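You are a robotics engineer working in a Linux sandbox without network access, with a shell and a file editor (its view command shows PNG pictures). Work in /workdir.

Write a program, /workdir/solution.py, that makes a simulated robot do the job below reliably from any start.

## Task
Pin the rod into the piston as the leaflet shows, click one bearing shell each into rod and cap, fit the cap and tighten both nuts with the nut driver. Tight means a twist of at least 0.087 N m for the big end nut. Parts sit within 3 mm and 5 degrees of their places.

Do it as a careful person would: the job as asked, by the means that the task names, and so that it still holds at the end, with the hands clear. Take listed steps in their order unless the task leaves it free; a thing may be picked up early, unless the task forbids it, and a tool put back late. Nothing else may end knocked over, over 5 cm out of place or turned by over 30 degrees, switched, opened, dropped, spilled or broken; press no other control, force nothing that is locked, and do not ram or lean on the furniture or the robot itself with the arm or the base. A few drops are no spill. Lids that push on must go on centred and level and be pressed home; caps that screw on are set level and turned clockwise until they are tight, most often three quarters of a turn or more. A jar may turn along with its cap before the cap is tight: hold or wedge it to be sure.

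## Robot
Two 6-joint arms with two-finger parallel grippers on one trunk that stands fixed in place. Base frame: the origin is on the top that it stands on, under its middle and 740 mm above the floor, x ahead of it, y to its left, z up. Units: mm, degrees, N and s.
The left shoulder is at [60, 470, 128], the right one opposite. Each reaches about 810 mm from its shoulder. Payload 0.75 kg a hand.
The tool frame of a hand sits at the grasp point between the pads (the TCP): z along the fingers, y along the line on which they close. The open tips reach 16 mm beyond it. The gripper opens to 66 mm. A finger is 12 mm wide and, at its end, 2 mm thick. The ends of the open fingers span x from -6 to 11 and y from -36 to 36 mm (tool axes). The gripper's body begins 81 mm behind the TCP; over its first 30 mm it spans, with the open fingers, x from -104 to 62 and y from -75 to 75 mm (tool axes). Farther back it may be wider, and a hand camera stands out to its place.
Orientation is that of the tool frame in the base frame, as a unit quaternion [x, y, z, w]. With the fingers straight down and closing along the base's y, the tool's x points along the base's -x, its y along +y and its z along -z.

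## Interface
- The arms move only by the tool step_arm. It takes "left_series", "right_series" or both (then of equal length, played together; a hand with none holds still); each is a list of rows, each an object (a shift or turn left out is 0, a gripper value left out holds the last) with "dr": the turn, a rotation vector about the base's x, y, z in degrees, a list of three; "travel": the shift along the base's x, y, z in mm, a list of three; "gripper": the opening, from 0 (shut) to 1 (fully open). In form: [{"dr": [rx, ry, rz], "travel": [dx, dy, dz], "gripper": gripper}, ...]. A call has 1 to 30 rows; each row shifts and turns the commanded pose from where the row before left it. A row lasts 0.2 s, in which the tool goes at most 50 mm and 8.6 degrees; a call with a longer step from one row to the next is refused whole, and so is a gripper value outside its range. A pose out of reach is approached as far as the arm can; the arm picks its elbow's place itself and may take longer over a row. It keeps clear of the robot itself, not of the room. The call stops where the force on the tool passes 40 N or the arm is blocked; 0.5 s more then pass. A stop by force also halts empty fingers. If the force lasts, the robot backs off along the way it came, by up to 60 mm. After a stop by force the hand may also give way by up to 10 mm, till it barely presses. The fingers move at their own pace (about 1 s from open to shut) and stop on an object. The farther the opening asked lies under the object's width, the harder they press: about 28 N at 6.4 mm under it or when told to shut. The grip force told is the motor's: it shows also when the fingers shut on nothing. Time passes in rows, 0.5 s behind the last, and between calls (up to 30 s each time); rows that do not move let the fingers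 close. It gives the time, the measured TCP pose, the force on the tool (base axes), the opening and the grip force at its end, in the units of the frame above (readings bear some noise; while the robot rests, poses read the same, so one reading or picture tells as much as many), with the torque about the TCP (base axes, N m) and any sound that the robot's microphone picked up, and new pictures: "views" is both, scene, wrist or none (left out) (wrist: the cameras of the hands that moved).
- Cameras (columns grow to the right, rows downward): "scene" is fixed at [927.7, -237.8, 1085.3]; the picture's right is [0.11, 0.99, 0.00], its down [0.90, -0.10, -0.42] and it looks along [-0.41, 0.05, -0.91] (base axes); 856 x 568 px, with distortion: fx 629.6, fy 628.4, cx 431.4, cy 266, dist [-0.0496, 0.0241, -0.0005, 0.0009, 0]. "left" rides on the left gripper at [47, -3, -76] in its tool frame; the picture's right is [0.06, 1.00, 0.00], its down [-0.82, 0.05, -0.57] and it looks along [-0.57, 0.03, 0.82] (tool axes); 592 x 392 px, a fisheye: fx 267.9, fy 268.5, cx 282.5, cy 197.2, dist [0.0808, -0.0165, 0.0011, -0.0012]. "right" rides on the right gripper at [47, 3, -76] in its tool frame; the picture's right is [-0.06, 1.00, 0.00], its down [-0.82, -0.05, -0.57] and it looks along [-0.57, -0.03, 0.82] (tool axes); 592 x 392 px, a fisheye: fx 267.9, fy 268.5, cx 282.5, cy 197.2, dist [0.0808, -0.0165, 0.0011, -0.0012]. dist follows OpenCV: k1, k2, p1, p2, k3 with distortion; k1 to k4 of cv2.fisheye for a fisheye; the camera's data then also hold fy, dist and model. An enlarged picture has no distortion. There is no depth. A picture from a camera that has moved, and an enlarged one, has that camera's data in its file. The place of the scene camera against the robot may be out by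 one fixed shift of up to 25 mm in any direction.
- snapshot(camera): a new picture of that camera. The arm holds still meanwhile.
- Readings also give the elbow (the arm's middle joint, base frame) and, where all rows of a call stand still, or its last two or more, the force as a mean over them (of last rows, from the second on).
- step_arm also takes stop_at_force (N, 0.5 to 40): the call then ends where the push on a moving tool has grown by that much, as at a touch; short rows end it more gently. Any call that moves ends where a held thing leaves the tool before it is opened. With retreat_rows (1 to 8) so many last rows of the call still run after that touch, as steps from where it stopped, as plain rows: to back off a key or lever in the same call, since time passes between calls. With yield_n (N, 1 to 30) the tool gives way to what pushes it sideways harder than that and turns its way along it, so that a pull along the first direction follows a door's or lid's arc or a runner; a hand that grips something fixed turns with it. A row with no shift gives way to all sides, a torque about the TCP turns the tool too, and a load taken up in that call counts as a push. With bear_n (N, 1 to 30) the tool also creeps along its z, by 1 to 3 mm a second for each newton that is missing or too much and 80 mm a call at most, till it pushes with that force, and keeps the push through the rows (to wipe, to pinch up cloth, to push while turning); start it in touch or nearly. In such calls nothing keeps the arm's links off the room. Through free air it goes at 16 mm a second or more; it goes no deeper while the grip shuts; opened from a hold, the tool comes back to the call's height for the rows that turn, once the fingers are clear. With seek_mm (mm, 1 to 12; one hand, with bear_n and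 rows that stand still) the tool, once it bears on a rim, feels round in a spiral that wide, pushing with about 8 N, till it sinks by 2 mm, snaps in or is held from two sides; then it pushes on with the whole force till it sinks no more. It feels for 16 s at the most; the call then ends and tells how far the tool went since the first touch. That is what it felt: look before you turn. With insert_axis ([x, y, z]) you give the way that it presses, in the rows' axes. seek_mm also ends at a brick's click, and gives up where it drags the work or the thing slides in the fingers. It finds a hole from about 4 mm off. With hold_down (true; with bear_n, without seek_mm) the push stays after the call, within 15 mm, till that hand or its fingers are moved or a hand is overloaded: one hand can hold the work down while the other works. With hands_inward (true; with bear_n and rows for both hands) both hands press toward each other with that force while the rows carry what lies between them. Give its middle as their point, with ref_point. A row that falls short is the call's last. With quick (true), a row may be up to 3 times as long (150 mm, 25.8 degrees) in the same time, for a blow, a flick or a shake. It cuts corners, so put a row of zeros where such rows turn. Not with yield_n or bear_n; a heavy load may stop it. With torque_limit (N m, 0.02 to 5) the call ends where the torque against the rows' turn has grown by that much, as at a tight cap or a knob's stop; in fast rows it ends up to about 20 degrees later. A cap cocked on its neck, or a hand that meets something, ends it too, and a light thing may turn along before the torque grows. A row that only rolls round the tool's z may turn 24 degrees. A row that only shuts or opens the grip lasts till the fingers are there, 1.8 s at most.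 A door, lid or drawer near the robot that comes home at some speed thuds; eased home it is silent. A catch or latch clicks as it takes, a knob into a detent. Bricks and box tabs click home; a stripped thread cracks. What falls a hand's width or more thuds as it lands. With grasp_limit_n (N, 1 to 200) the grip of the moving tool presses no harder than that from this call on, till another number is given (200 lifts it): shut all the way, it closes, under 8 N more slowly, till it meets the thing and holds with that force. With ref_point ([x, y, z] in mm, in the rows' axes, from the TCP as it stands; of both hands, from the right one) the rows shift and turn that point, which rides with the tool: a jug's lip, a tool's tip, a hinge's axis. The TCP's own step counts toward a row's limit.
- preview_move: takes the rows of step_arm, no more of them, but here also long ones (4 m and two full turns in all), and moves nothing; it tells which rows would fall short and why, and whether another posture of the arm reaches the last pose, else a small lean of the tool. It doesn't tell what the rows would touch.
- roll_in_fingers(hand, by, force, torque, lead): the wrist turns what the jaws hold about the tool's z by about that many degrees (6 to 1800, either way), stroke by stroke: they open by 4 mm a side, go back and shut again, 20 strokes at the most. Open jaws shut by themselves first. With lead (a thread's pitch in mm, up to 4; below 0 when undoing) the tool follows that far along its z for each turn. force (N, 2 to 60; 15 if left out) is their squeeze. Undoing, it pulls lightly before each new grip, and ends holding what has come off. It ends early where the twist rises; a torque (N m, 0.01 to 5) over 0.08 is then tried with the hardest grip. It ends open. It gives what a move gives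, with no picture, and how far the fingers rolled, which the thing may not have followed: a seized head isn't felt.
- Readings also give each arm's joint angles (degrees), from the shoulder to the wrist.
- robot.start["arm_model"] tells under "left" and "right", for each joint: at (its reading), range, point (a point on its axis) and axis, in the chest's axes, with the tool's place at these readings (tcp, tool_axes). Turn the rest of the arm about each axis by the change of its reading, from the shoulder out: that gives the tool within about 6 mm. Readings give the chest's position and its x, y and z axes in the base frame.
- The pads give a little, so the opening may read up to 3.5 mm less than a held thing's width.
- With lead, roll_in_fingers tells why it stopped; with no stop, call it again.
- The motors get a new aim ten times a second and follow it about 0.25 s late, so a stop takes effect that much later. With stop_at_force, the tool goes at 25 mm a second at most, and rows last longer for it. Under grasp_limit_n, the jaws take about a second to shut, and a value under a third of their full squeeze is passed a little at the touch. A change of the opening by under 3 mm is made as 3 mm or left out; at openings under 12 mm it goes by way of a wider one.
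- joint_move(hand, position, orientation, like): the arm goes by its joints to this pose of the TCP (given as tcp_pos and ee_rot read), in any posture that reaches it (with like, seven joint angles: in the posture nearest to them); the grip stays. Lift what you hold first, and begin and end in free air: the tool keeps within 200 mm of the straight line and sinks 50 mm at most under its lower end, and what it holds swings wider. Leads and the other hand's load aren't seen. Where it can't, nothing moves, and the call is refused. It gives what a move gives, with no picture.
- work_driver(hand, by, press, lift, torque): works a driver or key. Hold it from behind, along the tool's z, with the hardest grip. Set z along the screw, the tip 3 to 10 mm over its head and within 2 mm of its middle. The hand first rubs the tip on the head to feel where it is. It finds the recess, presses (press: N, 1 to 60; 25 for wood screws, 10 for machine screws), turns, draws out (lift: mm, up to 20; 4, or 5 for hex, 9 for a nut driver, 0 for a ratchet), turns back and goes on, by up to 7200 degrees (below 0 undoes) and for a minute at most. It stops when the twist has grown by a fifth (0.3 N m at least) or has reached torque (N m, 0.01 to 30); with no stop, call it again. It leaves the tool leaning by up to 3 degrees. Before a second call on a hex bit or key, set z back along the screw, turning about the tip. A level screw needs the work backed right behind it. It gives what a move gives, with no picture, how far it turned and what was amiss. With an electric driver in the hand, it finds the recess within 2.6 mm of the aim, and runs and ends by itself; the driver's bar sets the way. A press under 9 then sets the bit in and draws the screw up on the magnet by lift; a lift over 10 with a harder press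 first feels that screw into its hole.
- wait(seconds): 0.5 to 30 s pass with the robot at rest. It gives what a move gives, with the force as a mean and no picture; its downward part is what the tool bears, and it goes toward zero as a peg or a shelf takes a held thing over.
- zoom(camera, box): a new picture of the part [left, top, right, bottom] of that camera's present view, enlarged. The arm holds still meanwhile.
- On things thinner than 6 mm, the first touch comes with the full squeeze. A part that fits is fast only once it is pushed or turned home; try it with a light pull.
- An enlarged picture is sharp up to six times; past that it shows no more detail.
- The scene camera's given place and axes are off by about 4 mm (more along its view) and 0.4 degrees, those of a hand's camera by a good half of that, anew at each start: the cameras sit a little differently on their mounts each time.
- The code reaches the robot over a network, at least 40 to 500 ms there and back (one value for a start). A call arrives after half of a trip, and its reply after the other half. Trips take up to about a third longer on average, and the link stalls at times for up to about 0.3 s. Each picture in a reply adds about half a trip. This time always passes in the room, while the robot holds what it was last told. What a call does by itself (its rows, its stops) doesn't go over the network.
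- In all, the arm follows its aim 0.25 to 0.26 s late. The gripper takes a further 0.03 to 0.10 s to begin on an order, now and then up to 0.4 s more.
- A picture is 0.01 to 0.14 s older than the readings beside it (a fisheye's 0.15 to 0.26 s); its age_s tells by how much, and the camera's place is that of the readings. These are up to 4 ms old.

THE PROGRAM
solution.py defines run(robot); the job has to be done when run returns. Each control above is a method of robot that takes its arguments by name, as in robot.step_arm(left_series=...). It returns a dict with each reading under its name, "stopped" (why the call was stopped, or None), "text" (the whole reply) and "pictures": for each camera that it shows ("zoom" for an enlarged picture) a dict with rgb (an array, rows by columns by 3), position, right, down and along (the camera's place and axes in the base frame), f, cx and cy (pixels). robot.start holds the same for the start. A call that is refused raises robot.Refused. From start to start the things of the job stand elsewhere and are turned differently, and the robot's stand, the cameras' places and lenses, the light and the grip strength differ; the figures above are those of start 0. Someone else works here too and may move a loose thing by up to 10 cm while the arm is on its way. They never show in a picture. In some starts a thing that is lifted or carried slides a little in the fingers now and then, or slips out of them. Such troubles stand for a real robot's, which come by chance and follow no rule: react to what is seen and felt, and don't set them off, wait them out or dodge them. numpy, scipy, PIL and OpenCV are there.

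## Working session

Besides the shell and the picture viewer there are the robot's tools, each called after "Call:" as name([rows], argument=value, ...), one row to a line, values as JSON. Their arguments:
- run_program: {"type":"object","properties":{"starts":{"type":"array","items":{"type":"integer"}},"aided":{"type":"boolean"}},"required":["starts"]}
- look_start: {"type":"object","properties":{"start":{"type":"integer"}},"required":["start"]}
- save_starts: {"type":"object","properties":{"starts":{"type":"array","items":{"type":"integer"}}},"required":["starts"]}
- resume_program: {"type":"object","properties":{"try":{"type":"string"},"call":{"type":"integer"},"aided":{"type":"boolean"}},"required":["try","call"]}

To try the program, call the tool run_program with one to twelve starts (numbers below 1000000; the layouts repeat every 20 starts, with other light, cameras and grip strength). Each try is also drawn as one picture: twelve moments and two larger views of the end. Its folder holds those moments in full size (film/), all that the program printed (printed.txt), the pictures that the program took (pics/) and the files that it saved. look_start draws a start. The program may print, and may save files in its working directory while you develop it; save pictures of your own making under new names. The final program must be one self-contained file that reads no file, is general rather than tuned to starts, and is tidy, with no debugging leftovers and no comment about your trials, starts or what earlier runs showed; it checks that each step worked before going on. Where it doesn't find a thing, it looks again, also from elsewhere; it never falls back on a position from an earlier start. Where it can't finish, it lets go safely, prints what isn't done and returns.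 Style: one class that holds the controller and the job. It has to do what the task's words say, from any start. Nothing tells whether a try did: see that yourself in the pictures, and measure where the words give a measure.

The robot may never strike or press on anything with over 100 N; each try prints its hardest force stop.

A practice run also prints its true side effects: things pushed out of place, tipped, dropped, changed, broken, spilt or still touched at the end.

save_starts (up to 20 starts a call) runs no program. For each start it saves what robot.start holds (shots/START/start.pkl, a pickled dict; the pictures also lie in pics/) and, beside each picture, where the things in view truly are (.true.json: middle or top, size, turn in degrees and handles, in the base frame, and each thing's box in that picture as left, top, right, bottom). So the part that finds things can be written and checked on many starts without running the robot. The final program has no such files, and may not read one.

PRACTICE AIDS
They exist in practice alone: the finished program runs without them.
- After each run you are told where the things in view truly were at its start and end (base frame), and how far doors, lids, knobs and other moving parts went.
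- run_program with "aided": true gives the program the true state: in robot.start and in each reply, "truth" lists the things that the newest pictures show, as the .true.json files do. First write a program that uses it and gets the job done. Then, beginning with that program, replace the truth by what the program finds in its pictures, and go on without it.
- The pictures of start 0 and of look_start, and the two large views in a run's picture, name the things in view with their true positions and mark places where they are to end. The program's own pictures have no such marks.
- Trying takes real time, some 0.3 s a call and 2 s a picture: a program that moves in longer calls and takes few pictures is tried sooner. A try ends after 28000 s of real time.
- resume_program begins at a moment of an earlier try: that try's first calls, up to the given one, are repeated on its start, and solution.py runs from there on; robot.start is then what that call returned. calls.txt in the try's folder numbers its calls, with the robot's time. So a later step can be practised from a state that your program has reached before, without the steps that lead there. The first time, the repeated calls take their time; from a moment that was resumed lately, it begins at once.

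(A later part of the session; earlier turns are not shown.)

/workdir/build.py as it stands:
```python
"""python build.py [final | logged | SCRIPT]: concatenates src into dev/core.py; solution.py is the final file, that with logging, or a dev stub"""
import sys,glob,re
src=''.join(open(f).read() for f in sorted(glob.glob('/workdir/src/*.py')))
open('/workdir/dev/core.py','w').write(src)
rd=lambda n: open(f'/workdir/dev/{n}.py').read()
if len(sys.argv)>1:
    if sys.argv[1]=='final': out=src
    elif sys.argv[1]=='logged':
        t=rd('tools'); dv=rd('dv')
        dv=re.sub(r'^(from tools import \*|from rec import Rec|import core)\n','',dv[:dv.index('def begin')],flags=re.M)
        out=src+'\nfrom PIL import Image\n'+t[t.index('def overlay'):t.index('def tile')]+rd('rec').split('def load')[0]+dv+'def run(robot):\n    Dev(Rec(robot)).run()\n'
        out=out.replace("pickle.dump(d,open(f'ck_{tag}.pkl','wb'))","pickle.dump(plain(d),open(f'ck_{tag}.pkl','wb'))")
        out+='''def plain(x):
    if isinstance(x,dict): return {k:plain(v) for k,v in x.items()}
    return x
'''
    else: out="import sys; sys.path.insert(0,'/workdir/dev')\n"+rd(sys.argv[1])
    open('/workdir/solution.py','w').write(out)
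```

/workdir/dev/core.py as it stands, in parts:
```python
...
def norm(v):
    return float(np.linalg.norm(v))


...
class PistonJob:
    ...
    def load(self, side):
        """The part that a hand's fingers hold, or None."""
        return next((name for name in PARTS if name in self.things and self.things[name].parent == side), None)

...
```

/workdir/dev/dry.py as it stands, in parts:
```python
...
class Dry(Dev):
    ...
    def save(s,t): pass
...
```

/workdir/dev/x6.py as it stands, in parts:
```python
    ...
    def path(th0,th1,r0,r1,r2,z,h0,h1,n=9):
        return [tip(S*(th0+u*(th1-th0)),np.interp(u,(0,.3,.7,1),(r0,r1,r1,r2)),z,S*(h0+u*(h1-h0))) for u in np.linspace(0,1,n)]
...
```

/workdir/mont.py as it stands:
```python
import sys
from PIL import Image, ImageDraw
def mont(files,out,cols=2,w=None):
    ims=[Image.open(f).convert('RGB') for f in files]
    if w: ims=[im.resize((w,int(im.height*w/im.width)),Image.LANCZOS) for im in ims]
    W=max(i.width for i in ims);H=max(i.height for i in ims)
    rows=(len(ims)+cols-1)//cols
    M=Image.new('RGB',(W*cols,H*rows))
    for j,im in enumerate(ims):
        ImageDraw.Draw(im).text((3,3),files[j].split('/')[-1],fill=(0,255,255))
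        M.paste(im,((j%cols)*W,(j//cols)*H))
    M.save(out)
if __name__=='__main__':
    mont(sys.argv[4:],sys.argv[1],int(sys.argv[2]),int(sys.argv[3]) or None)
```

```bash
cd /workdir; grep -v "advance\|choose\|offset" runs/072_start75/log.txt | cut -c1-150 | sed -n 20,150p; ls runs/072_start75/shot*; python mont.py pics/m72.png 4 450 runs/072_start75/shot*
```

```text
[309 t384] look right ok rod:0.95/204 shell 2:0.65/165 board:0.94/467 0.4s
[314 t388] settle right 0.29 in 5
[317 t391] fingers right 30 -> 30.4 force 0.0
[321 t393] look right scene FAIL rod:0.75/394 shell 2:0.57/193 board:0.90/1833 1.3s
[321 t393]       shell 2 [-0.   -0.23 -0.18  4.97  0.44 -0.25]
[323 t393] look scene ok board:0.92/1203 0.0s
[323 t393] follow_board [ 0.18 -0.38  0.01 -0.   -0.   -0.  ]
[323 t393] look right scene FAIL rod:0.92/482 shell 2:0.54/187 board:0.90/1832 1.9s
[323 t393]       shell 2 [ 0.11 -0.12  0.14  4.25  0.13 -0.19]
[323 t393]       rod [-0.09  0.69 -0.04 -0.36  0.01  0.03]
[323 t393] laid [  0.    0.    0.6 -17.    0.    0. ] clicks 0
[324 t393] LEVEL rod
[326 t408] travel right tilt 60 head 30 x [0.43 0.25 0.87] at [-12.  15. 200.] 0.3s
[328 t410] look right ok rod:0.61/33 board:0.84/132 0.5s
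[328 t410]       rod [-0.28  0.98  0.06  0.74 -0.53 -0.07]
[329 t411] settle right 0.18 in 1
[331 t413] glide miss [0.76 0.08 1.17] [-0.4, 1.8, 3.9]
[333 t417] travel right tilt 50 head -15 x [ 0.62 -0.16  0.77] at [-10. -18. 202.] 0.2s
[335 t418] look right FAIL rod:0.34/21 board:0.73/202 0.5s
[337 t418] look scene ok board:0.91/1113 0.0s
[337 t418] follow_board [ 0. -0.  0. -0. -0.  0.]
[337 t418] look right FAIL rod:0.51/33 board:0.73/201 0.5s
[337 t418]       rod [-0.29 -0.27  0.22 -0.99 -0.47  0.59]
[338 t420] settle right 0.46 in 1
[340 t422] glide miss [0.79 0.1  1.66] [9.4, 17.2, 1.5]
[344 t426] travel right tilt 45 head -0 x [ 0.71 -0.    0.71] at [-11.   1. 182.] 0.0s
[346 t427] look right ok rod:0.95/191 board:0.94/326 0.1s
[346 t427]       rod [ 0.14  0.67 -0.04 -1.48  0.54  0.19]
[346 t427]       right [0.66 0.19 0.23 0.05 0.08 0.04]
[347 t428] settle right 0.60 in 1
[349 t429]    push [-0. -0. -8.] miss [0.49 0.17 2.3 ] at [  4.14   0.97 149.43] F [-4.9, -8.0, 10.4]
[350 t430]    push [ -0.  -0. -14.] miss [1.13 0.38 2.14] at [  4.78   1.17 149.27] F [-0.4, -0.1, 18.1]
[351 t431] SOUND heard: snap 'snap'
[351 t431]    push [ -0.  -0. -19.] miss [1.03 0.36 0.77] at [  4.68   1.15 147.9 ] F [4.2, 8.0, 24.5]
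[356 t434] look right scene ok rod:0.91/441 shell 2:0.76/162 board:0.90/1431 0.3s
[356 t434]       shell 2 [ 0.3   0.26 -0.39 -1.01  0.11  0.23]
[356 t434] checkpoint s6
[356 t434] === STEP 6 clicking a shell into the cap
[358 t448] travel right tilt 20 head 91 x [-0.    0.94  0.34] at [  59. -313.   90.] 0.5s
[360 t449] look right ok board:0.79/204 shell 1:0.78/69 0.0s
[362 t451] look right ok board:0.45/15 shell 1:0.75/198 0.5s
[362 t451]       shell 1 [-0.07 -0.01 -0.06 -5.86 -0.06 -0.02]
[365 t453] look right ok board:0.33/12 shell 1:0.73/193 0.3s
[369 t457] settle right 0.58 in 4
[376 t463] settle right 0.72 in 6
[377 t464] fingers right 0 -> 19.5 force 29.7
[382 t467] look right ok board:1.00/8 shell 1:0.89/230 0.2s
[382 t467]       shell 1 [ 0.02 -0.99  2.12  0.35 -0.05  0.03]
[383 t473] travel right tilt 20 head 80 x [-0.15  0.93  0.33] at [-103.   30.  158.] 0.1s
[385 t479] travel left tilt 36 head -75 x [ 0.04 -0.82  0.58] at [-115.  110.  191.] 0.0s
[387 t480] look left ok board:0.76/128 shell 1:0.87/225 0.1s
[387 t480]       right [ 0.67  0.28  0.26 -0.02  0.02  0.04]
[390 t482] look left ok board:0.74/119 shell 1:0.86/226 0.1s
[392 t484] settle left 0.46 in 2
[396 t488] settle left 0.63 in 3
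[397 t489] fingers left 0 -> 19.5 force 29.3
[399 t491] fingers right 30 -> 30.4 force 0.0
[401 t497] travel right tilt 7 head 49 x [-0.88 -0.47 -0.12] at [-204. -338.  336.] 0.0s
[403 t498] look left ok board:0.74/130 shell 1:0.80/203 0.1s
[403 t498]       shell 1 [ 0.07  0.94  1.44 -3.55 -0.09  0.35]
[404 t501] travel left tilt 15 head -91 x [-0.   -0.97  0.25] at [-70. 187. 105.] 0.0s
[407 t502] look left scene ok board:0.83/301 cap:0.94/350 shell 1:0.77/269 0.2s
[409 t504] glide miss [-0.03  0.05 -0.46] [1.7, -1.3, 3.2]
[411 t505] look left ok board:0.66/52 cap:0.99/101 shell 1:0.80/201 0.0s
[412 t506] settle left 0.19 in 1
[415 t509] fingers left 30 -> 30.4 force 0.0
[419 t510] look left scene FAIL board:0.80/299 cap:0.95/440 shell 1:0.31/125 1.1s
[419 t510]       shell 1 [-0.43 -0.16 -0.57 -0.69 -0.44  0.22]
[421 t510] look scene ok board:0.92/1178 0.1s
[421 t510] follow_board [ 0.15 -0.3   0.   -0.   -0.    0.03]
[421 t510] look left scene FAIL board:0.77/291 cap:0.93/419 shell 1:0.34/127 1.4s
[421 t510]       shell 1 [-0.4  -0.23 -0.58 -7.05 -0.4   0.15]
[421 t510] laid [ 0.   0.   0.6 17.   0.   0. ] clicks 1
[422 t510] LEVEL cap
[423 t516] travel left tilt 40 head -90 x [ 0.   -0.77  0.64] at [-70. 192.  85.] 0.1s
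[425 t517] look left ok board:0.91/53 cap:0.88/102 0.1s
[426 t518] settle left 0.40 in 1
[428 t520] glide miss [ 0.28 -0.04  0.59] [1.4, 0.3, 4.9]
[430 t524] travel left tilt 15 head -105 x [-0.25 -0.93  0.26] at [-70. 142.  91.] 0.2s
[432 t525] look left ok board:0.57/26 cap:0.93/88 0.1s
[433 t526] settle left 0.30 in 1
[435 t528] glide miss [-0.07 -0.18  0.1 ] [1.8, -1.5, 3.9]
[440 t539] travel left tilt 15 head 0 x [0.97 0.   0.26] at [-73. 161.  67.] 0.3s
[442 t540] look left ok board:0.96/78 cap:0.99/193 0.1s
[443 t541] settle left 0.47 in 1
[445 t542]    push [-0. -0. -8.] miss [-0.78  1.12 -1.36] at [-66.4  161.31  26.61] F [5.1, -6.1, 3.6]
[446 t543]    push [ -0.  -0. -14.] miss [-0.75  1.13 -1.32] at [-66.37 161.32  26.64] F [-2.4, 0.9, 4.8]
[447 t544]    push [ -0.  -0. -19.] miss [-0.75  1.13 -1.32] at [-66.37 161.32  26.64] F [-1.8, 2.3, 5.8]
[448 t545]    push [ -0.  -0. -24.] miss [-0.83  1.12 -1.41] at [-66.45 161.32  26.55] F [4.6, -3.4, 11.5]
[449 t546]    push [ -0.  -0. -29.] miss [-0.89  1.18 -1.51] at [-66.51 161.37  26.45] F [0.7, 0.9, 15.1]
[451 t547] LEVEL cap
[453 t556] travel left tilt 15 head -136 x [-0.69 -0.68  0.26] at [-68. 184.  90.] 0.3s
[455 t557] look left ok board:0.83/69 cap:0.94/147 0.1s
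[456 t558] settle left 0.24 in 1
[458 t560] glide miss [ 0.17 -0.32  0.51] [1.2, -0.7, 4.0]
[460 t562] travel left tilt 15 head -105 x [-0.25 -0.93  0.26] at [-69. 139.  90.] 0.0s
[462 t563] look left ok board:0.69/31 cap:0.91/82 0.1s
[463 t564] settle left 0.38 in 1
[465 t566] glide miss [0.55 0.25 0.3 ] [2.4, -0.5, 3.4]
[468 t576] travel left tilt 15 head 0 x [0.97 0.01 0.26] at [-73. 161.  67.] 0.3s
[470 t577] look left ok board:0.76/68 cap:0.99/188 0.1s
[473 t580] settle left 0.28 in 3
[475 t581]    push [-0. -0. -8.] miss [-0.26  0.   -1.44] at [-65.71 160.09  26.64] F [-6.1, 4.9, 6.1]
[476 t582]    push [ -0.  -0. -14.] miss [-1.37  1.37 -1.67] at [-66.83 161.46  26.41] F [-1.4, 1.9, 1.2]
[477 t583]    push [ -0.  -0. -19.] miss [-1.34  1.46 -1.74] at [-66.8  161.54  26.33] F [5.4, -5.9, 10.3]
[478 t584]    push [ -0.  -0. -24.] miss [-1.32  1.4  -1.81] at [-66.78 161.48  26.27] F [1.6, -1.8, 14.0]
[479 t584]    push [ -0.  -0. -29.] miss [-1.38  1.41 -1.96] at [-66.84 161.5   26.11] F [1.6, -2.3, 18.7]
[484 t587] look left scene FAIL board:0.86/320 cap:0.97/572 shell 1:0.41/145 1.2s
[484 t587]       cap [-1.16  1.06 -0.33 -0.04  0.03  0.14]
[486 t587] look scene ok board:0.91/1197 0.1s
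[486 t587] follow_board [ 0.13 -0.32  0.01 -0.   -0.   -0.  ]
[486 t587] look left scene FAIL board:0.87/322 cap:0.97/468 shell 1:0.51/175 1.4s
[486 t587]       shell 1 [ 0.36 -0.04  0.01  0.04  0.79  0.04]
[486 t587]       cap [-1.2   1.17 -0.48 -0.05  0.06  0.06]
[486 t587] TROUBLE Unfinished('the shell 1 is not where it should be') miss_thing:1231 < expect:1895 < fit_shell:2484 < logged:70
[489 t598] travel left tilt 10 head -37 x [-0.86  0.48 -0.17] at [-204.  376.  339.] 0.0s
[491 t598] look scene ok board:0.91/1246 0.0s
[491 t598] follow_board [ 0.03  0.01  0.01 -0.   -0.   -0.  ]
[493 t604] travel left tilt 18 head -61 x [-0.78 -0.62  0.06] at [-114.  172.  147.] 0.0s
[495 t605] look left ok driver:0.95/54 cap:0.44/51 board:0.93/570 piston:0.72/94 0.0s
[497 t605] rediscover shell 1 False  1.4s
[497 t605] inspect shell 1 [-70. 160.  36.]
[498 t610] travel left tilt 28 head -72 x [-0.88 -0.46  0.08] at [-132.  207.  157.] 0.0s
[500 t611] look left ok driver:0.96/53 cap:0.56/61 board:0.92/548 piston:0.75/71 0.0s
[501 t611] rediscover shell 1 True [-120.53  150.95   25.2  -116.05   21.07  116.04] 0.4s
[501 t611] located shell 1 [-120.53  150.95   25.2  -116.05   21.07  116.04]
[502 t616] travel left tilt 10 head -37 x [-0.86  0.48 -0.17] at [-204.  375.  337.] 0.0s
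[503 t621] travel right tilt 40 head 69 x [-0.27 -0.72 -0.65] at [-112.  115.   74.] 0.2s
[505 t622] look right ok board:0.86/199 cap:0.88/135 0.1s
[505 t622]       right [-0.16 -1.43  0.71 -0.11 -0.03  0.33]
[507 t624] look right ok board:0.44/25 shell 1:0.85/197 0.1s
runs/072_start75/shot_0324_scene_before.jpg
runs/072_start75/shot_0343_scene_after.jpg
runs/072_start75/shot_0422_scene_before.jpg
runs/072_start75/shot_0438_scene_after.jpg
```

View /workdir/pics/m72.png

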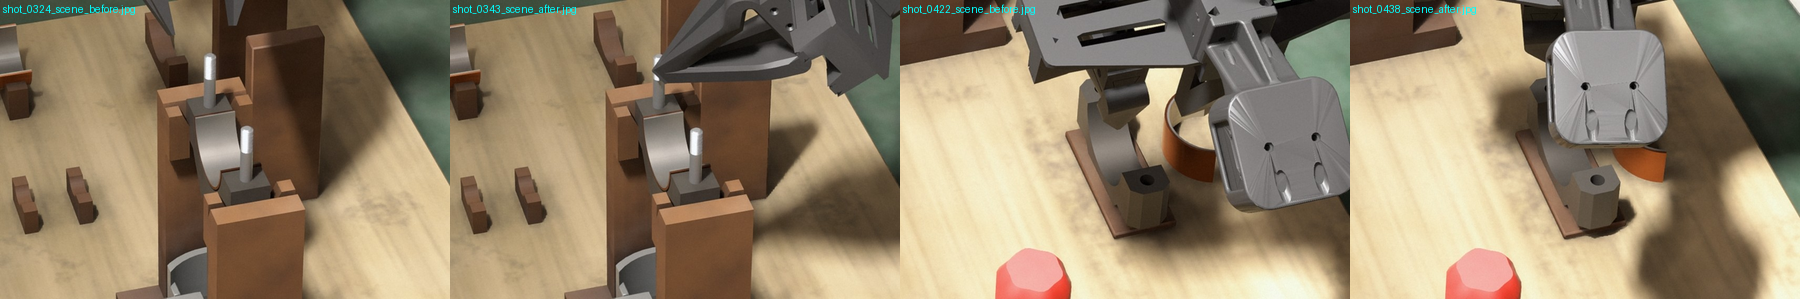

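```bash
cd /workdir; grep -v "advance\|choose\|offset" runs/072_start75/log.txt | cut -c1-150 | sed -n 150,200p; grep -n -A3 "^\[41[345] " runs/072_start75/log.txt | cut -c1-170 | head -20
```

```text
[507 t624] look right ok board:0.44/25 shell 1:0.85/197 0.1s
[507 t624]       shell 1 [-0.05 -1.19 -1.18 -2.57 -0.18  0.32]
[510 t626] look right ok board:0.45/21 shell 1:0.86/177 0.1s
[511 t627] settle right 0.23 in 1
[512 t628] fingers right 0 -> 3.1 force 29.0
[517 t632] look right FAIL board:0.91/30 shell 1:0.58/102 0.7s
[517 t632]       shell 1 [ 0.95  0.79 -0.51 -0.56 -0.91 -0.97]
[519 t632] look scene ok board:0.91/1211 0.0s
[519 t632] follow_board [-0.02 -0.    0.01 -0.   -0.   -0.  ]
[520 t632] rediscover shell 1 False  1.3s
[520 t632] look right FAIL board:0.62/21 shell 1:0.58/103 0.6s
[520 t632]       shell 1 [ 0.89  0.82 -0.53 -0.59 -0.93 -1.  ]
[523 t636] look right scene FAIL board:0.77/270 shell 1:0.48/172 1.1s
[523 t636]       shell 1 [-0.85  2.45  0.23 -1.26 -1.11 -4.01]
[525 t636] look scene ok board:0.91/1221 0.0s
[525 t636] follow_board [ 0.   -0.    0.01 -0.   -0.   -0.  ]
[526 t636] rediscover shell 1 True [-0.83  2.49 -0.99 -0.49 -0.92 -3.35] 1.4s
[526 t636] look right scene FAIL board:0.69/237 shell 1:0.56/196 0.9s
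[526 t636] TROUBLE Unfinished('the shell 1 is not where it should be') miss_thing:1231 < expect:1895 < lift:2030 < fetch:2130 < lay_shell:6
104:[413 t507] advance shell 1 to [-70.12 160.05  52.47] short 0.7 off [-0.31  0.28  0.61  0.05  0.28  0.02]
105:[415 t509] fingers left 30 -> 30.4 force 0.0
106-[419 t510] look left scene FAIL board:0.80/299 cap:0.95/440 shell 1:0.31/125 1.1s
107-[419 t510]       shell 1 [-0.43 -0.16 -0.57 -0.69 -0.44  0.22]
108-[421 t510] look scene ok board:0.92/1178 0.1s
```

```bash
cd /workdir; python build.py final; python -c "import ast;ast.parse(open('solution.py').read())"; awk 'length>120' solution.py; diff old/solution_070.py solution.py | grep -c '^[<>]'; grep -n "open(\|pickle\|clicked" solution.py; cp solution.py old/solution_073.py
```

```text
52
```

Call:
run_program(starts=[85,86,87,88,89,90])

```text
start 85: the program ran to its end; ended at 1617 s after 993 calls; force stops 0; side effects: none; picture: runs/073_start85/film.png
truly, at the start (base frame, mm): forged piston rod middle [435.0, -180.0, 100.0], turned 90.0 degrees; wrist pin middle [565.0, -170.0, 35.0], turned 90.0 degrees; big end cap middle [435.0, 140.0, 34.0], turned 90.0 degrees; bearing shell middle [565.0, -290.0, 35.0], turned 90.0 degrees; bearing shell middle [465.0, -290.0, 35.0], turned 90.0 degrees; big end nut middle [554.0, -208.0, 20.0], turned 14.0 degrees; big end nut middle [548.0, 139.0, 20.0], turned -94.0 degrees; piston leaflet middle [206.0, 44.0, 133.0], turned 93.0 degrees; mailer leaflet middle [183.0, -910.0, 173.0], turned 90.0 degrees; stubby nut driver middle [525.0, 260.0, 64.0], turned 90.0 degrees; slipper piston middle [505.0, -20.0, 41.0], turned 90.0 degrees; piston parts board middle [485.0, -20.0, 81.0], turned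 90.0 degrees; cylinder head leaflet middle [-23.0, -910.0, 173.0], turned 90.0 degrees
truly, at the end (base frame, mm): forged piston rod middle [505.0, -20.0, 113.0], turned 90.0 degrees; big end cap middle [505.0, -19.0, 180.0], turned -90.0 degrees; bearing shell middle [505.0, -19.0, 177.0], turned -90.0 degrees; bearing shell middle [505.0, -19.0, 154.0], turned 90.0 degrees; big end nut middle [505.0, -49.0, 194.0], turned 36.0 degrees; big end nut middle [505.0, 13.0, 193.0], turned -122.0 degrees; stubby nut driver middle [525.0, 260.0, 64.0], turned 122.0 degrees; piston leaflet middle [206.0, 44.0, 133.0], turned 93.0 degrees
The rod is pinned into the piston, both shells and the cap are in, and both nuts are tight.

start 86: the program ran to its end; ended at 1698 s after 1043 calls; force stops 0; side effects: none; picture: runs/073_start86/film.png
truly, at the start (base frame, mm): forged piston rod middle [485.0, -130.0, 100.0], turned 90.0 degrees; wrist pin middle [615.0, -120.0, 35.0], turned 90.0 degrees; big end cap middle [485.0, 190.0, 34.0], turned 90.0 degrees; bearing shell middle [615.0, -240.0, 35.0], turned 90.0 degrees; bearing shell middle [515.0, -240.0, 35.0], turned 90.0 degrees; big end nut middle [523.0, 273.0, 20.0], turned 137.0 degrees; big end nut middle [420.0, -43.0, 20.0], turned 40.0 degrees; mailer leaflet middle [233.0, -860.0, 173.0], turned 90.0 degrees; piston leaflet middle [231.0, -62.0, 133.0], turned 95.0 degrees; piston parts board middle [535.0, 30.0, 81.0], turned 90.0 degrees; slipper piston middle [555.0, 30.0, 41.0], turned 90.0 degrees; cylinder head leaflet middle [27.0, -860.0, 173.0], turned 90.0 degrees; stubby nut driver middle [575.0, 310.0, 64.0], turned 90.0 degrees
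truly, at the end (base frame, mm): forged piston rod middle [553.0, 32.0, 113.0], turned 89.0 degrees; wrist pin middle [553.0, 32.0, 46.0], turned -91.0 degrees; big end cap middle [553.0, 31.0, 180.0], turned -90.0 degrees; bearing shell middle [553.0, 31.0, 177.0], turned -89.0 degrees; bearing shell middle [553.0, 31.0, 154.0], turned 89.0 degrees; big end nut middle [553.0, 62.0, 194.0], turned 117.0 degrees; big end nut middle [553.0, 0.0, 193.0], turned 56.0 degrees; stubby nut driver middle [572.0, 311.0, 64.0], turned -46.0 degrees; piston leaflet middle [231.0, -62.0, 133.0], turned 95.0 degrees
The rod is pinned into the piston, both shells and the cap are in, and both nuts are tight.

start 87: the program ran to its end; ended at 1760 s after 1182 calls; force stops 0; side effects: none; picture: runs/073_start87/film.png
truly, at the start (base frame, mm): forged piston rod middle [485.0, -130.0, 100.0], turned 90.0 degrees; wrist pin middle [615.0, -120.0, 35.0], turned 90.0 degrees; big end cap middle [485.0, 190.0, 34.0], turned 90.0 degrees; bearing shell middle [615.0, -240.0, 35.0], turned 90.0 degrees; bearing shell middle [515.0, -240.0, 35.0], turned 90.0 degrees; big end nut middle [419.0, 111.0, 20.0], turned 164.0 degrees; piston leaflet middle [245.0, 112.0, 133.0], turned 92.0 degrees; mailer leaflet middle [234.0, -860.0, 173.0], turned 90.0 degrees; piston parts board middle [535.0, 30.0, 81.0], turned 90.0 degrees; slipper piston middle [555.0, 30.0, 41.0], turned 90.0 degrees; cylinder head leaflet middle [28.0, -860.0, 173.0], turned 90.0 degrees; stubby nut driver middle [575.0, 310.0, 64.0], turned 90.0 degrees
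truly, at the end (base frame, mm): forged piston rod middle [555.0, 30.0, 113.0], turned -90.0 degrees; wrist pin middle [555.0, 31.0, 46.0], turned 90.0 degrees; big end cap middle [554.0, 28.0, 180.0], turned 90.0 degrees; bearing shell middle [554.0, 28.0, 177.0], turned 91.0 degrees; bearing shell middle [555.0, 29.0, 154.0], turned 89.0 degrees; big end nut middle [555.0, -3.0, 193.0], turned 107.0 degrees; big end nut middle [555.0, 59.0, 194.0], turned -124.0 degrees; piston leaflet middle [245.0, 112.0, 133.0], turned 92.0 degrees; stubby nut driver middle [575.0, 310.0, 64.0], turned 17.0 degrees
The rod is pinned into the piston, both shells and the cap are in, and both nuts are tight.

start 88: the program ran to its end; ended at 1572 s after 1116 calls; force stops 0; side effects: none; picture: runs/073_start88/film.png
truly, at the start (base frame, mm): forged piston rod middle [485.0, -130.0, 100.0], turned 90.0 degrees; wrist pin middle [615.0, -120.0, 35.0], turned 90.0 degrees; big end cap middle [485.0, 190.0, 34.0], turned 90.0 degrees; bearing shell middle [615.0, -240.0, 35.0], turned 90.0 degrees; bearing shell middle [515.0, -240.0, 35.0], turned 90.0 degrees; big end nut middle [493.0, 260.0, 20.0], turned -132.0 degrees; big end nut middle [458.0, 118.0, 20.0], turned -163.0 degrees; mailer leaflet middle [233.0, -860.0, 173.0], turned 90.0 degrees; piston leaflet middle [198.0, 94.0, 133.0], turned 94.0 degrees; piston parts board middle [535.0, 30.0, 81.0], turned 90.0 degrees; slipper piston middle [555.0, 30.0, 41.0], turned 90.0 degrees; cylinder head leaflet middle [27.0, -860.0, 173.0], turned 90.0 degrees; stubby nut driver middle [575.0, 310.0, 64.0], turned 90.0 degrees
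truly, at the end (base frame, mm): forged piston rod middle [555.0, 30.0, 113.0], turned 89.0 degrees; big end cap middle [555.0, 29.0, 180.0], turned -91.0 degrees; bearing shell middle [555.0, 29.0, 177.0], turned -90.0 degrees; bearing shell middle [555.0, 29.0, 154.0], turned 89.0 degrees; big end nut middle [555.0, 59.0, 194.0], turned -115.0 degrees; big end nut middle [555.0, -3.0, 193.0], turned 178.0 degrees; stubby nut driver middle [575.0, 311.0, 64.0], turned 14.0 degrees; piston leaflet middle [198.0, 94.0, 133.0], turned 94.0 degrees
Trouble: the piston does not sit in its fixture.
The rod is pinned into the piston, both shells and the cap are in, and both nuts are tight.

start 89: the program ran to its end; ended at 1845 s after 1128 calls; force stops 0; side effects: none; picture: runs/073_start89/film.png
truly, at the start (base frame, mm): forged piston rod middle [485.0, -180.0, 100.0], turned 90.0 degrees; wrist pin middle [615.0, -170.0, 35.0], turned 90.0 degrees; big end cap middle [485.0, 140.0, 34.0], turned 90.0 degrees; bearing shell middle [615.0, -290.0, 35.0], turned 90.0 degrees; bearing shell middle [515.0, -290.0, 35.0], turned 90.0 degrees; big end nut middle [439.0, -3.0, 20.0], turned -80.0 degrees; big end nut middle [434.0, 139.0, 20.0], turned -79.0 degrees; mailer leaflet middle [233.0, -910.0, 173.0], turned 90.0 degrees; piston leaflet middle [212.0, -110.0, 133.0], turned 91.0 degrees; piston parts board middle [535.0, -20.0, 81.0], turned 90.0 degrees; slipper piston middle [555.0, -20.0, 41.0], turned 90.0 degrees; stubby nut driver middle [575.0, 260.0, 64.0], turned 90.0 degrees; cylinder head leaflet middle [27.0, -910.0, 173.0], turned 90.0 degrees
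truly, at the end (base frame, mm): forged piston rod middle [558.0, -22.0, 113.0], turned 90.0 degrees; big end cap middle [557.0, -24.0, 180.0], turned 90.0 degrees; bearing shell middle [557.0, -24.0, 177.0], turned 90.0 degrees; bearing shell middle [558.0, -23.0, 154.0], turned 89.0 degrees; big end nut middle [558.0, -55.0, 193.0], turned -41.0 degrees; big end nut middle [558.0, 7.0, 194.0], turned -53.0 degrees; piston leaflet middle [212.0, -110.0, 133.0], turned 91.0 degrees; stubby nut driver middle [577.0, 258.0, 64.0], turned -93.0 degrees
Trouble: the driver has moved.
Trouble: the left arm would have to swing round.
The rod is pinned into the piston, both shells and the cap are in, and both nuts are tight.

start 90: the program ran to its end; ended at 1603 s after 1114 calls; force stops 0; side effects: none; picture: runs/073_start90/film.png
truly, at the start (base frame, mm): forged piston rod middle [485.0, -230.0, 100.0], turned 90.0 degrees; wrist pin middle [615.0, -220.0, 35.0], turned 90.0 degrees; big end cap middle [485.0, 90.0, 34.0], turned 90.0 degrees; bearing shell middle [615.0, -340.0, 35.0], turned 90.0 degrees; bearing shell middle [515.0, -340.0, 35.0], turned 90.0 degrees; big end nut middle [443.0, -163.0, 20.0], turned -26.0 degrees; big end nut middle [401.0, -96.0, 20.0], turned -37.0 degrees; mailer leaflet middle [233.0, -960.0, 173.0], turned 90.0 degrees; piston leaflet middle [247.0, -87.0, 133.0], turned 91.0 degrees; cylinder head leaflet middle [27.0, -960.0, 173.0], turned 90.0 degrees; piston parts board middle [535.0, -70.0, 81.0], turned 90.0 degrees; slipper piston middle [555.0, -70.0, 41.0], turned 90.0 degrees; stubby nut driver middle [575.0, 210.0, 64.0], turned 90.0 degrees
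truly, at the end (base frame, mm): forged piston rod middle [556.0, -71.0, 113.0], turned 90.0 degrees; big end cap middle [556.0, -72.0, 180.0], turned 90.0 degrees; bearing shell middle [556.0, -71.0, 177.0], turned 90.0 degrees; bearing shell middle [556.0, -71.0, 154.0], turned 90.0 degrees; big end nut middle [556.0, -103.0, 193.0], turned 81.0 degrees; big end nut middle [556.0, -41.0, 194.0], turned -54.0 degrees; piston leaflet middle [247.0, -87.0, 133.0], turned 91.0 degrees; stubby nut driver middle [576.0, 210.0, 64.0], turned -30.0 degrees
The rod is pinned into the piston, both shells and the cap are in, and both nuts are tight.
```

```bash
cd /workdir; cmp solution.py runs/073_start85/solution.py && echo same; ls runs/073_start85/film; python - <<'E'
from PIL import Image
import glob,json,numpy as np
ds=[f'runs/070_start{s}' for s in (81,82,83,84)]+[f'runs/073_start{s}' for s in range(85,91)]
out=Image.new('RGB',(1800,1500))
for k,d in enumerate(ds):
    i=Image.open(d+'/film.png').convert('RGB'); print(d,i.size)
    w,h=i.size; i=i.crop((0,int(h*0.55),w,h)); s=min(900/i.width,300/i.height)
    out.paste(i.resize((int(i.width*s),int(i.height*s)),Image.LANCZOS),((k%2)*900,(k//2)*300))
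out.save('pics/ends.png')
# the hand's last view of the pin before the shells: the zoom pictures that follow the last push
E
```

```text
same
00_0s.png
01_41s.png
02_82s.png
03_143s.png
04_238s.png
05_369s.png
06_570s.png
07_709s.png
08_878s.png
09_1086s.png
10_1339s.png
11_1617s.png
runs/070_start81 (1280, 1000)
runs/070_start82 (1280, 1000)
runs/070_start83 (1280, 1000)
runs/070_start84 (1280, 1000)
runs/073_start85 (1280, 1000)
runs/073_start86 (1280, 1000)
runs/073_start87 (1280, 1000)
runs/073_start88 (1280, 1000)
runs/073_start89 (1280, 1000)
runs/073_start90 (1280, 1000)
```

View /workdir/pics/ends.png

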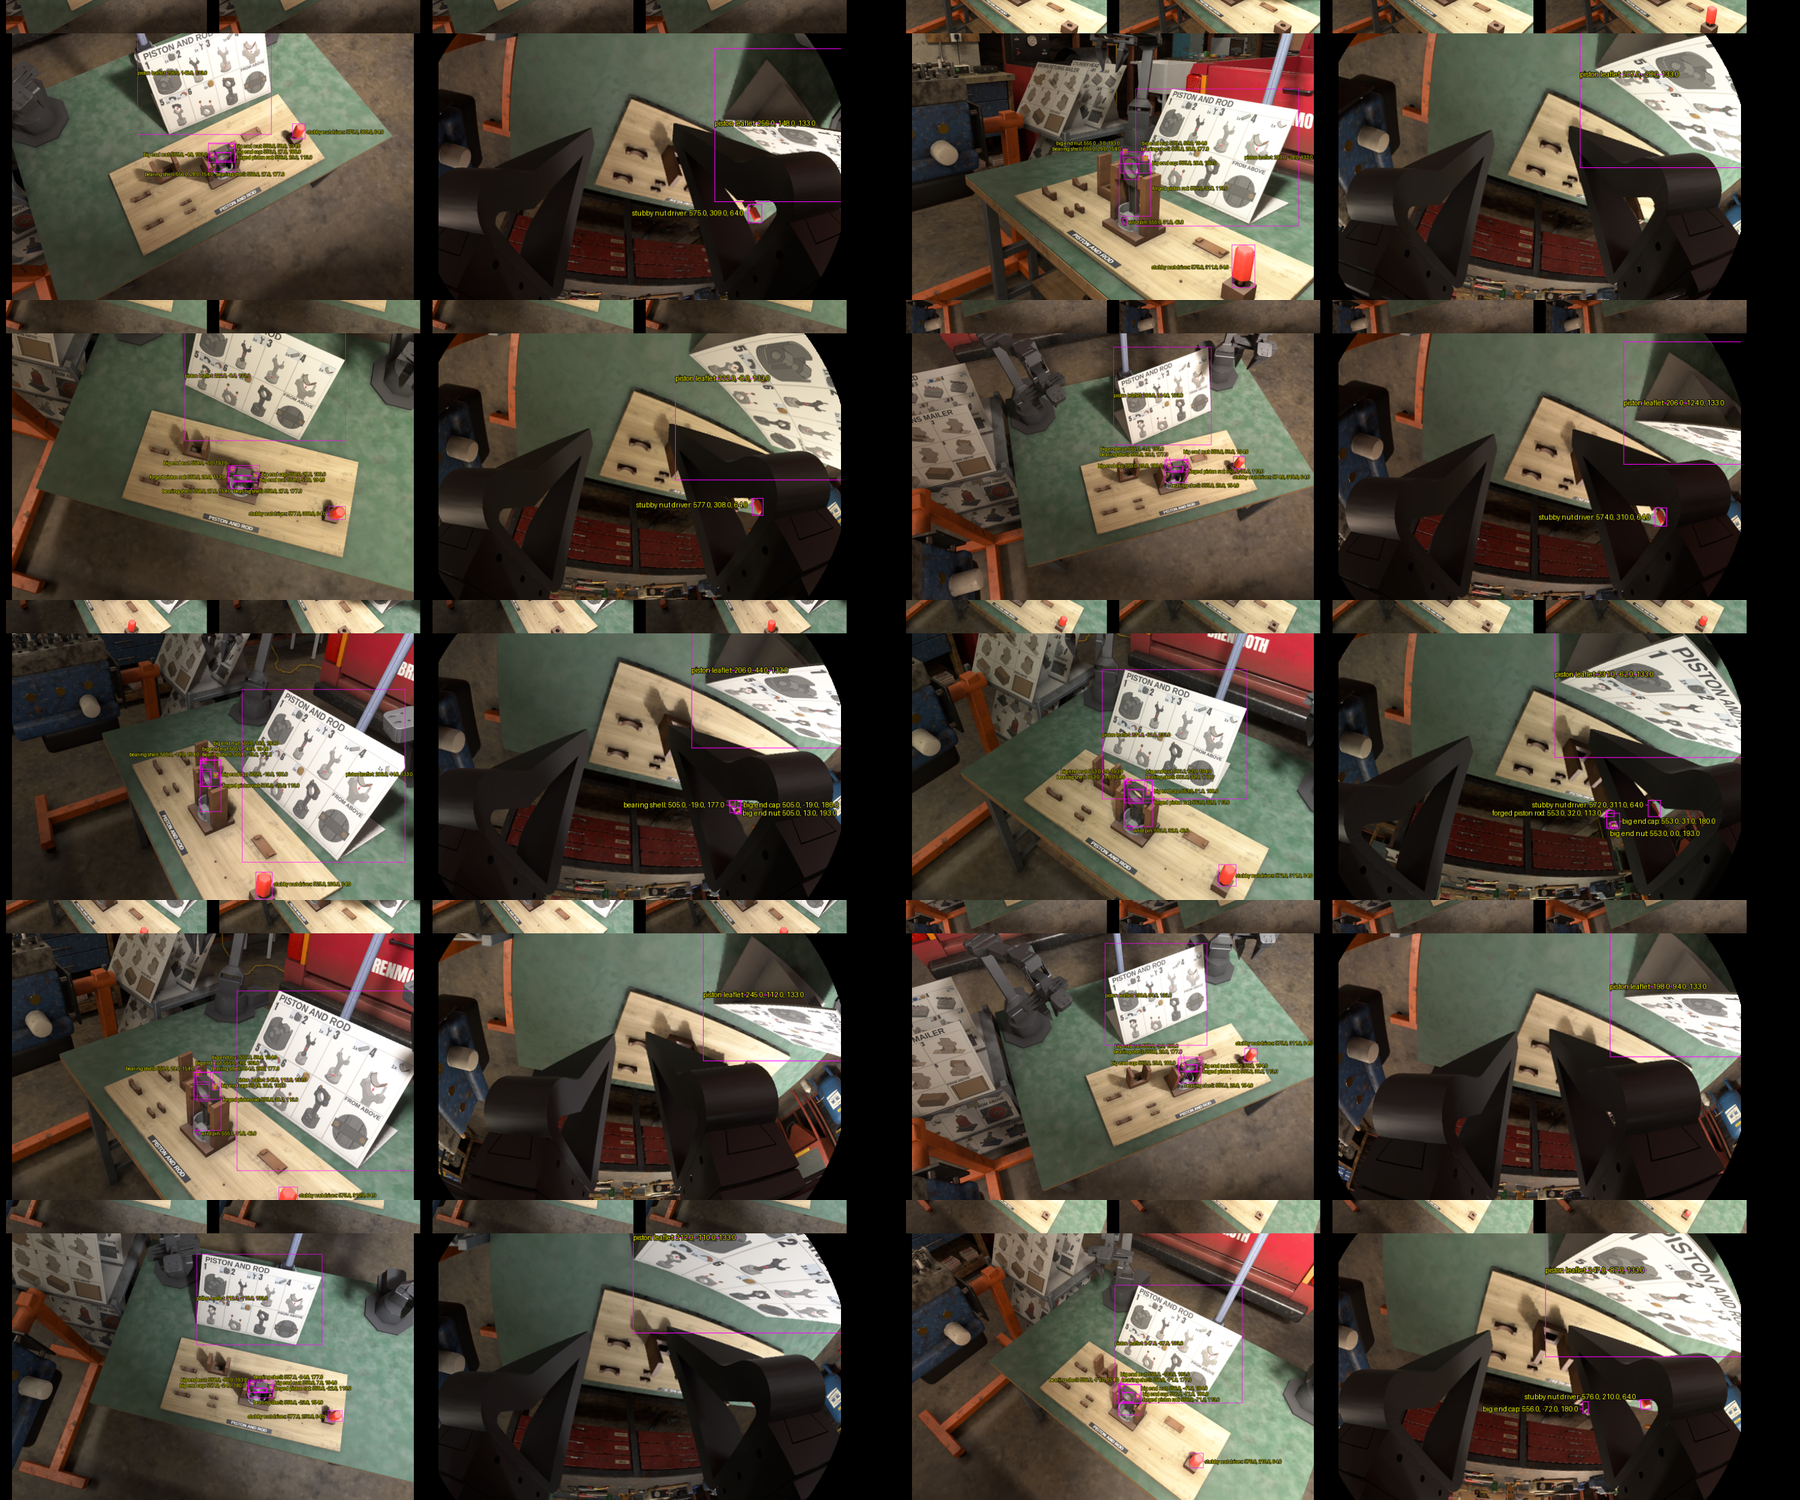

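```bash
cd /workdir; python - <<'E'
from PIL import Image, ImageDraw
import glob,json,numpy as np,os
pl={81:None,82:None,83:None,84:None,85:(505,-20),86:(553,32),87:(555,30),88:(555,30),89:(558,-22),90:(556,-71)}
out=Image.new('RGB',(1800,720))
for k,(s,p) in enumerate(pl.items()):
    d=glob.glob(f'runs/07[03]_start{s}')[0]
    fs=sorted(glob.glob(d+'/pics/*zoom.json'),key=lambda f:int(os.path.basename(f).split('_')[0]))
    best=None
    for f in fs[:len(fs)*3//5]:
        j=json.load(open(f)); a=np.array(j['along']); q=np.array(j['position'])
        if q[2]<190 and a[0]>0.15 and abs(a[1])<0.45 and 380<q[0]<560 and (p is None and abs(q[1])<110 or p and abs(q[1]-p[1])<45) and q[2]>90 and j['f']>700 and a[2]>-0.97:
            if best is None or int(os.path.basename(f).split('_')[0])<best[1]+40: best=(f,int(os.path.basename(f).split('_')[0]))
    if best:
        i=Image.open(best[0].replace('.json','.png')).convert('RGB').resize((360,360)); ImageDraw.Draw(i).text((4,4),f'{s} {best[1]}',fill='cyan')
        out.paste(i,((k%5)*360,(k//5)*360))
out.save('pics/pins.png')
E
```

```text
(no output)
```

View /workdir/pics/pins.png

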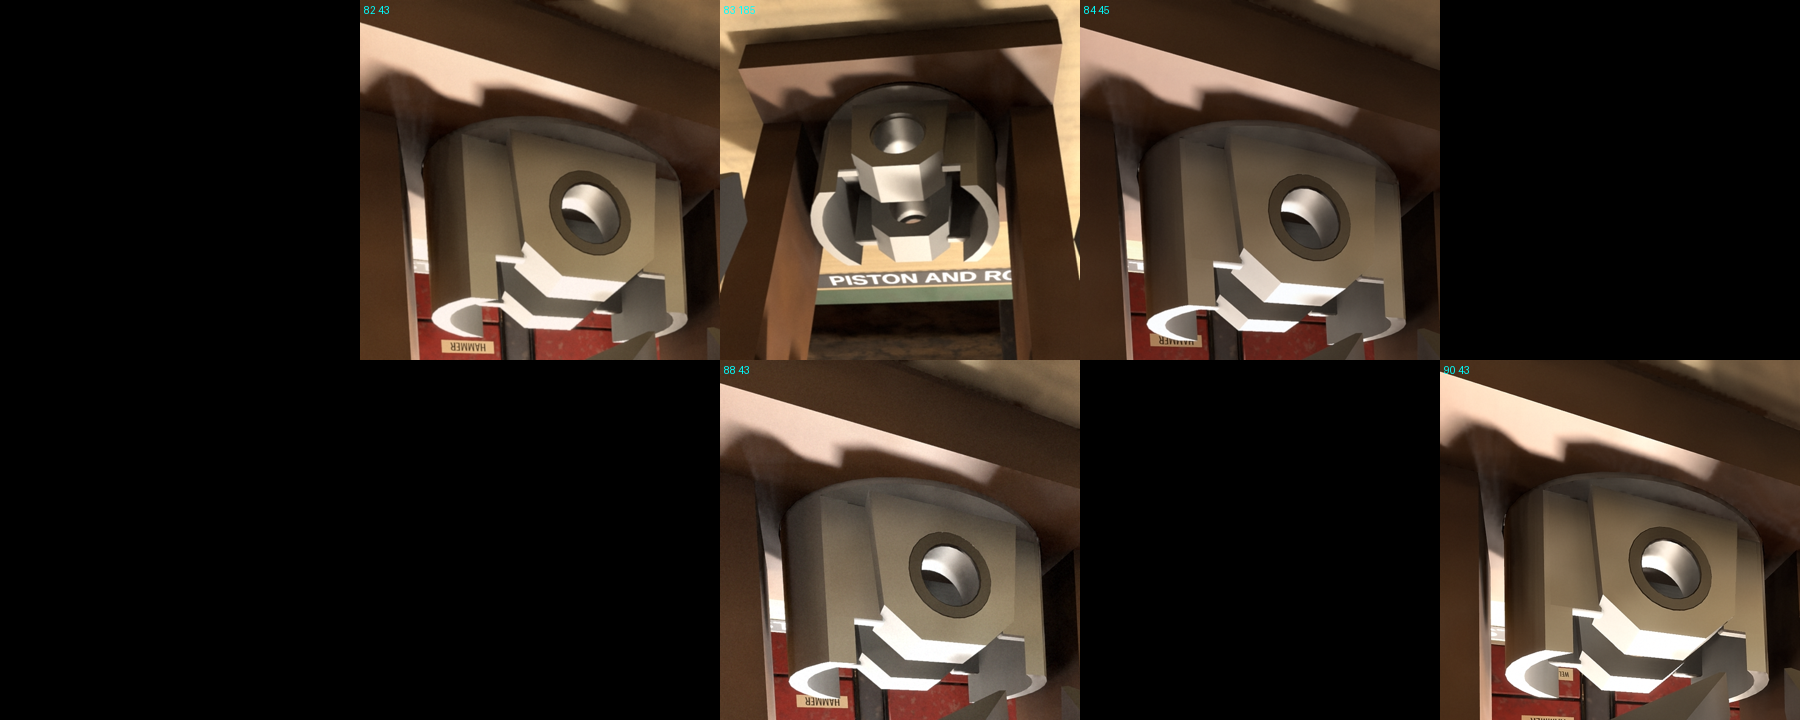

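```bash
cd /workdir; python - <<'E'
from PIL import Image, ImageDraw
import glob,json,numpy as np,os
pl={81:(555,30),82:(555,30),83:(555,30),84:(555,30),85:(505,-20),86:(553,32),87:(555,30),88:(555,30),89:(558,-22),90:(556,-71)}
out=Image.new('RGB',(1800,720))
for k,(s,p) in enumerate(pl.items()):
    d=glob.glob(f'runs/07[03]_start{s}')[0]
    fs=sorted(glob.glob(d+'/pics/*zoom.json'),key=lambda f:int(os.path.basename(f).split('_')[0]))
    best=None
    for f in fs:
        j=json.load(open(f)); q=np.array(j['position']); im=Image.open(f.replace('.json','.png'))
        if q[2]>260 or q[0]>p[0]-20: continue
        ray=np.array(j['along'])+np.array(j['right'])*(im.width/2-j['cx'])/j['f']+np.array(j['down'])*(im.height/2-j['cy'])/j['f']
        ray/=np.linalg.norm(ray); v=np.array([p[0]-10,p[1],46])-q
        if np.linalg.norm(np.cross(ray,v))<28 and np.linalg.norm(v)<170: best=f
    if best:
        i=Image.open(best.replace('.json','.png')).convert('RGB').resize((360,360)); ImageDraw.Draw(i).text((4,4),f'{s} {os.path.basename(best)}',fill='cyan')
        out.paste(i,((k%5)*360,(k//5)*360))
out.save('pics/pins.png')
E
```

```text
(no output)
```

View /workdir/pics/pins.png

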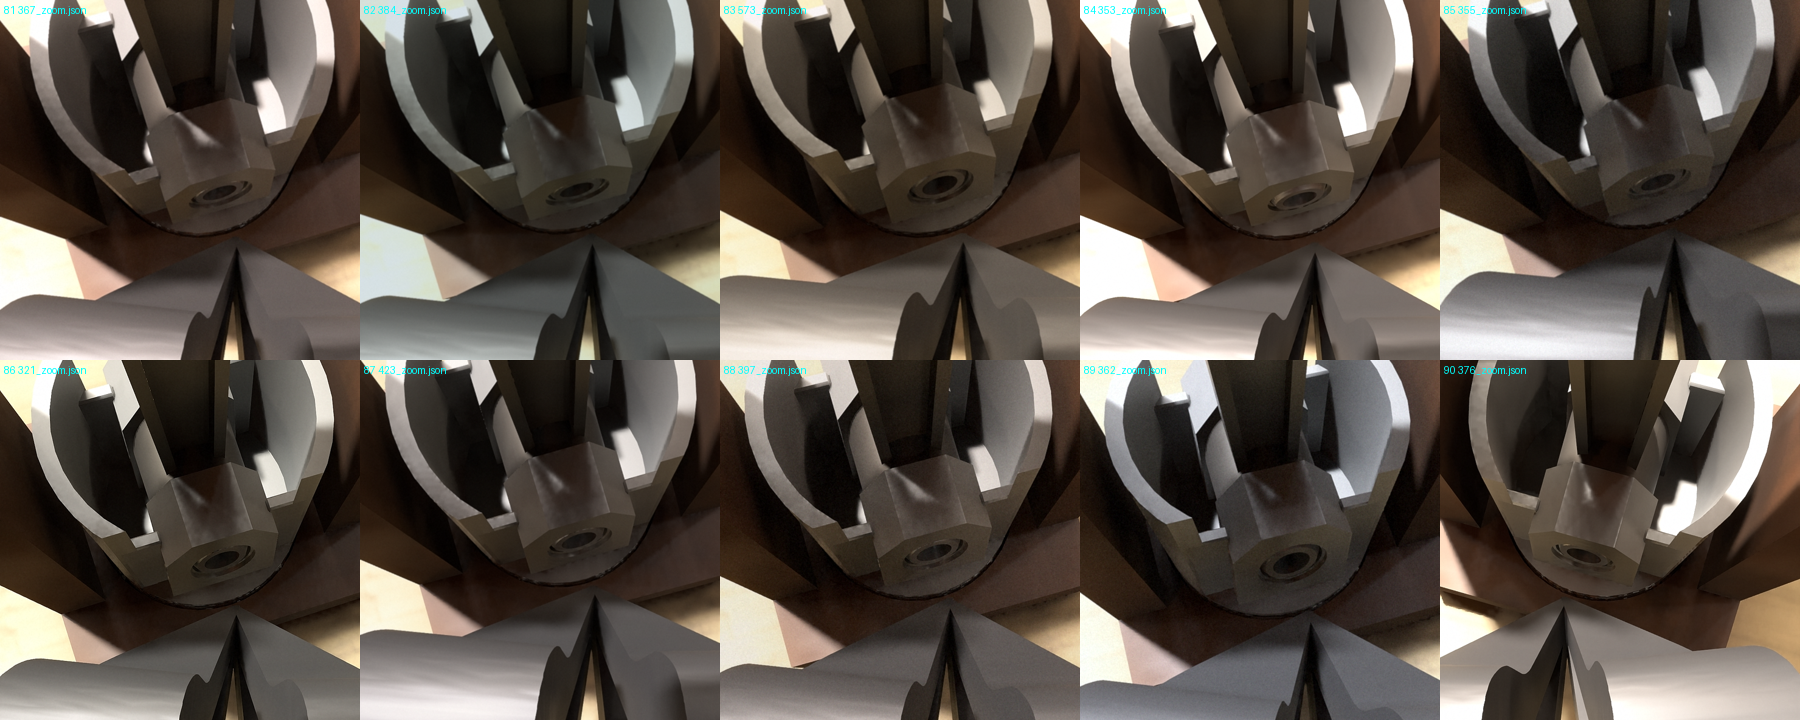

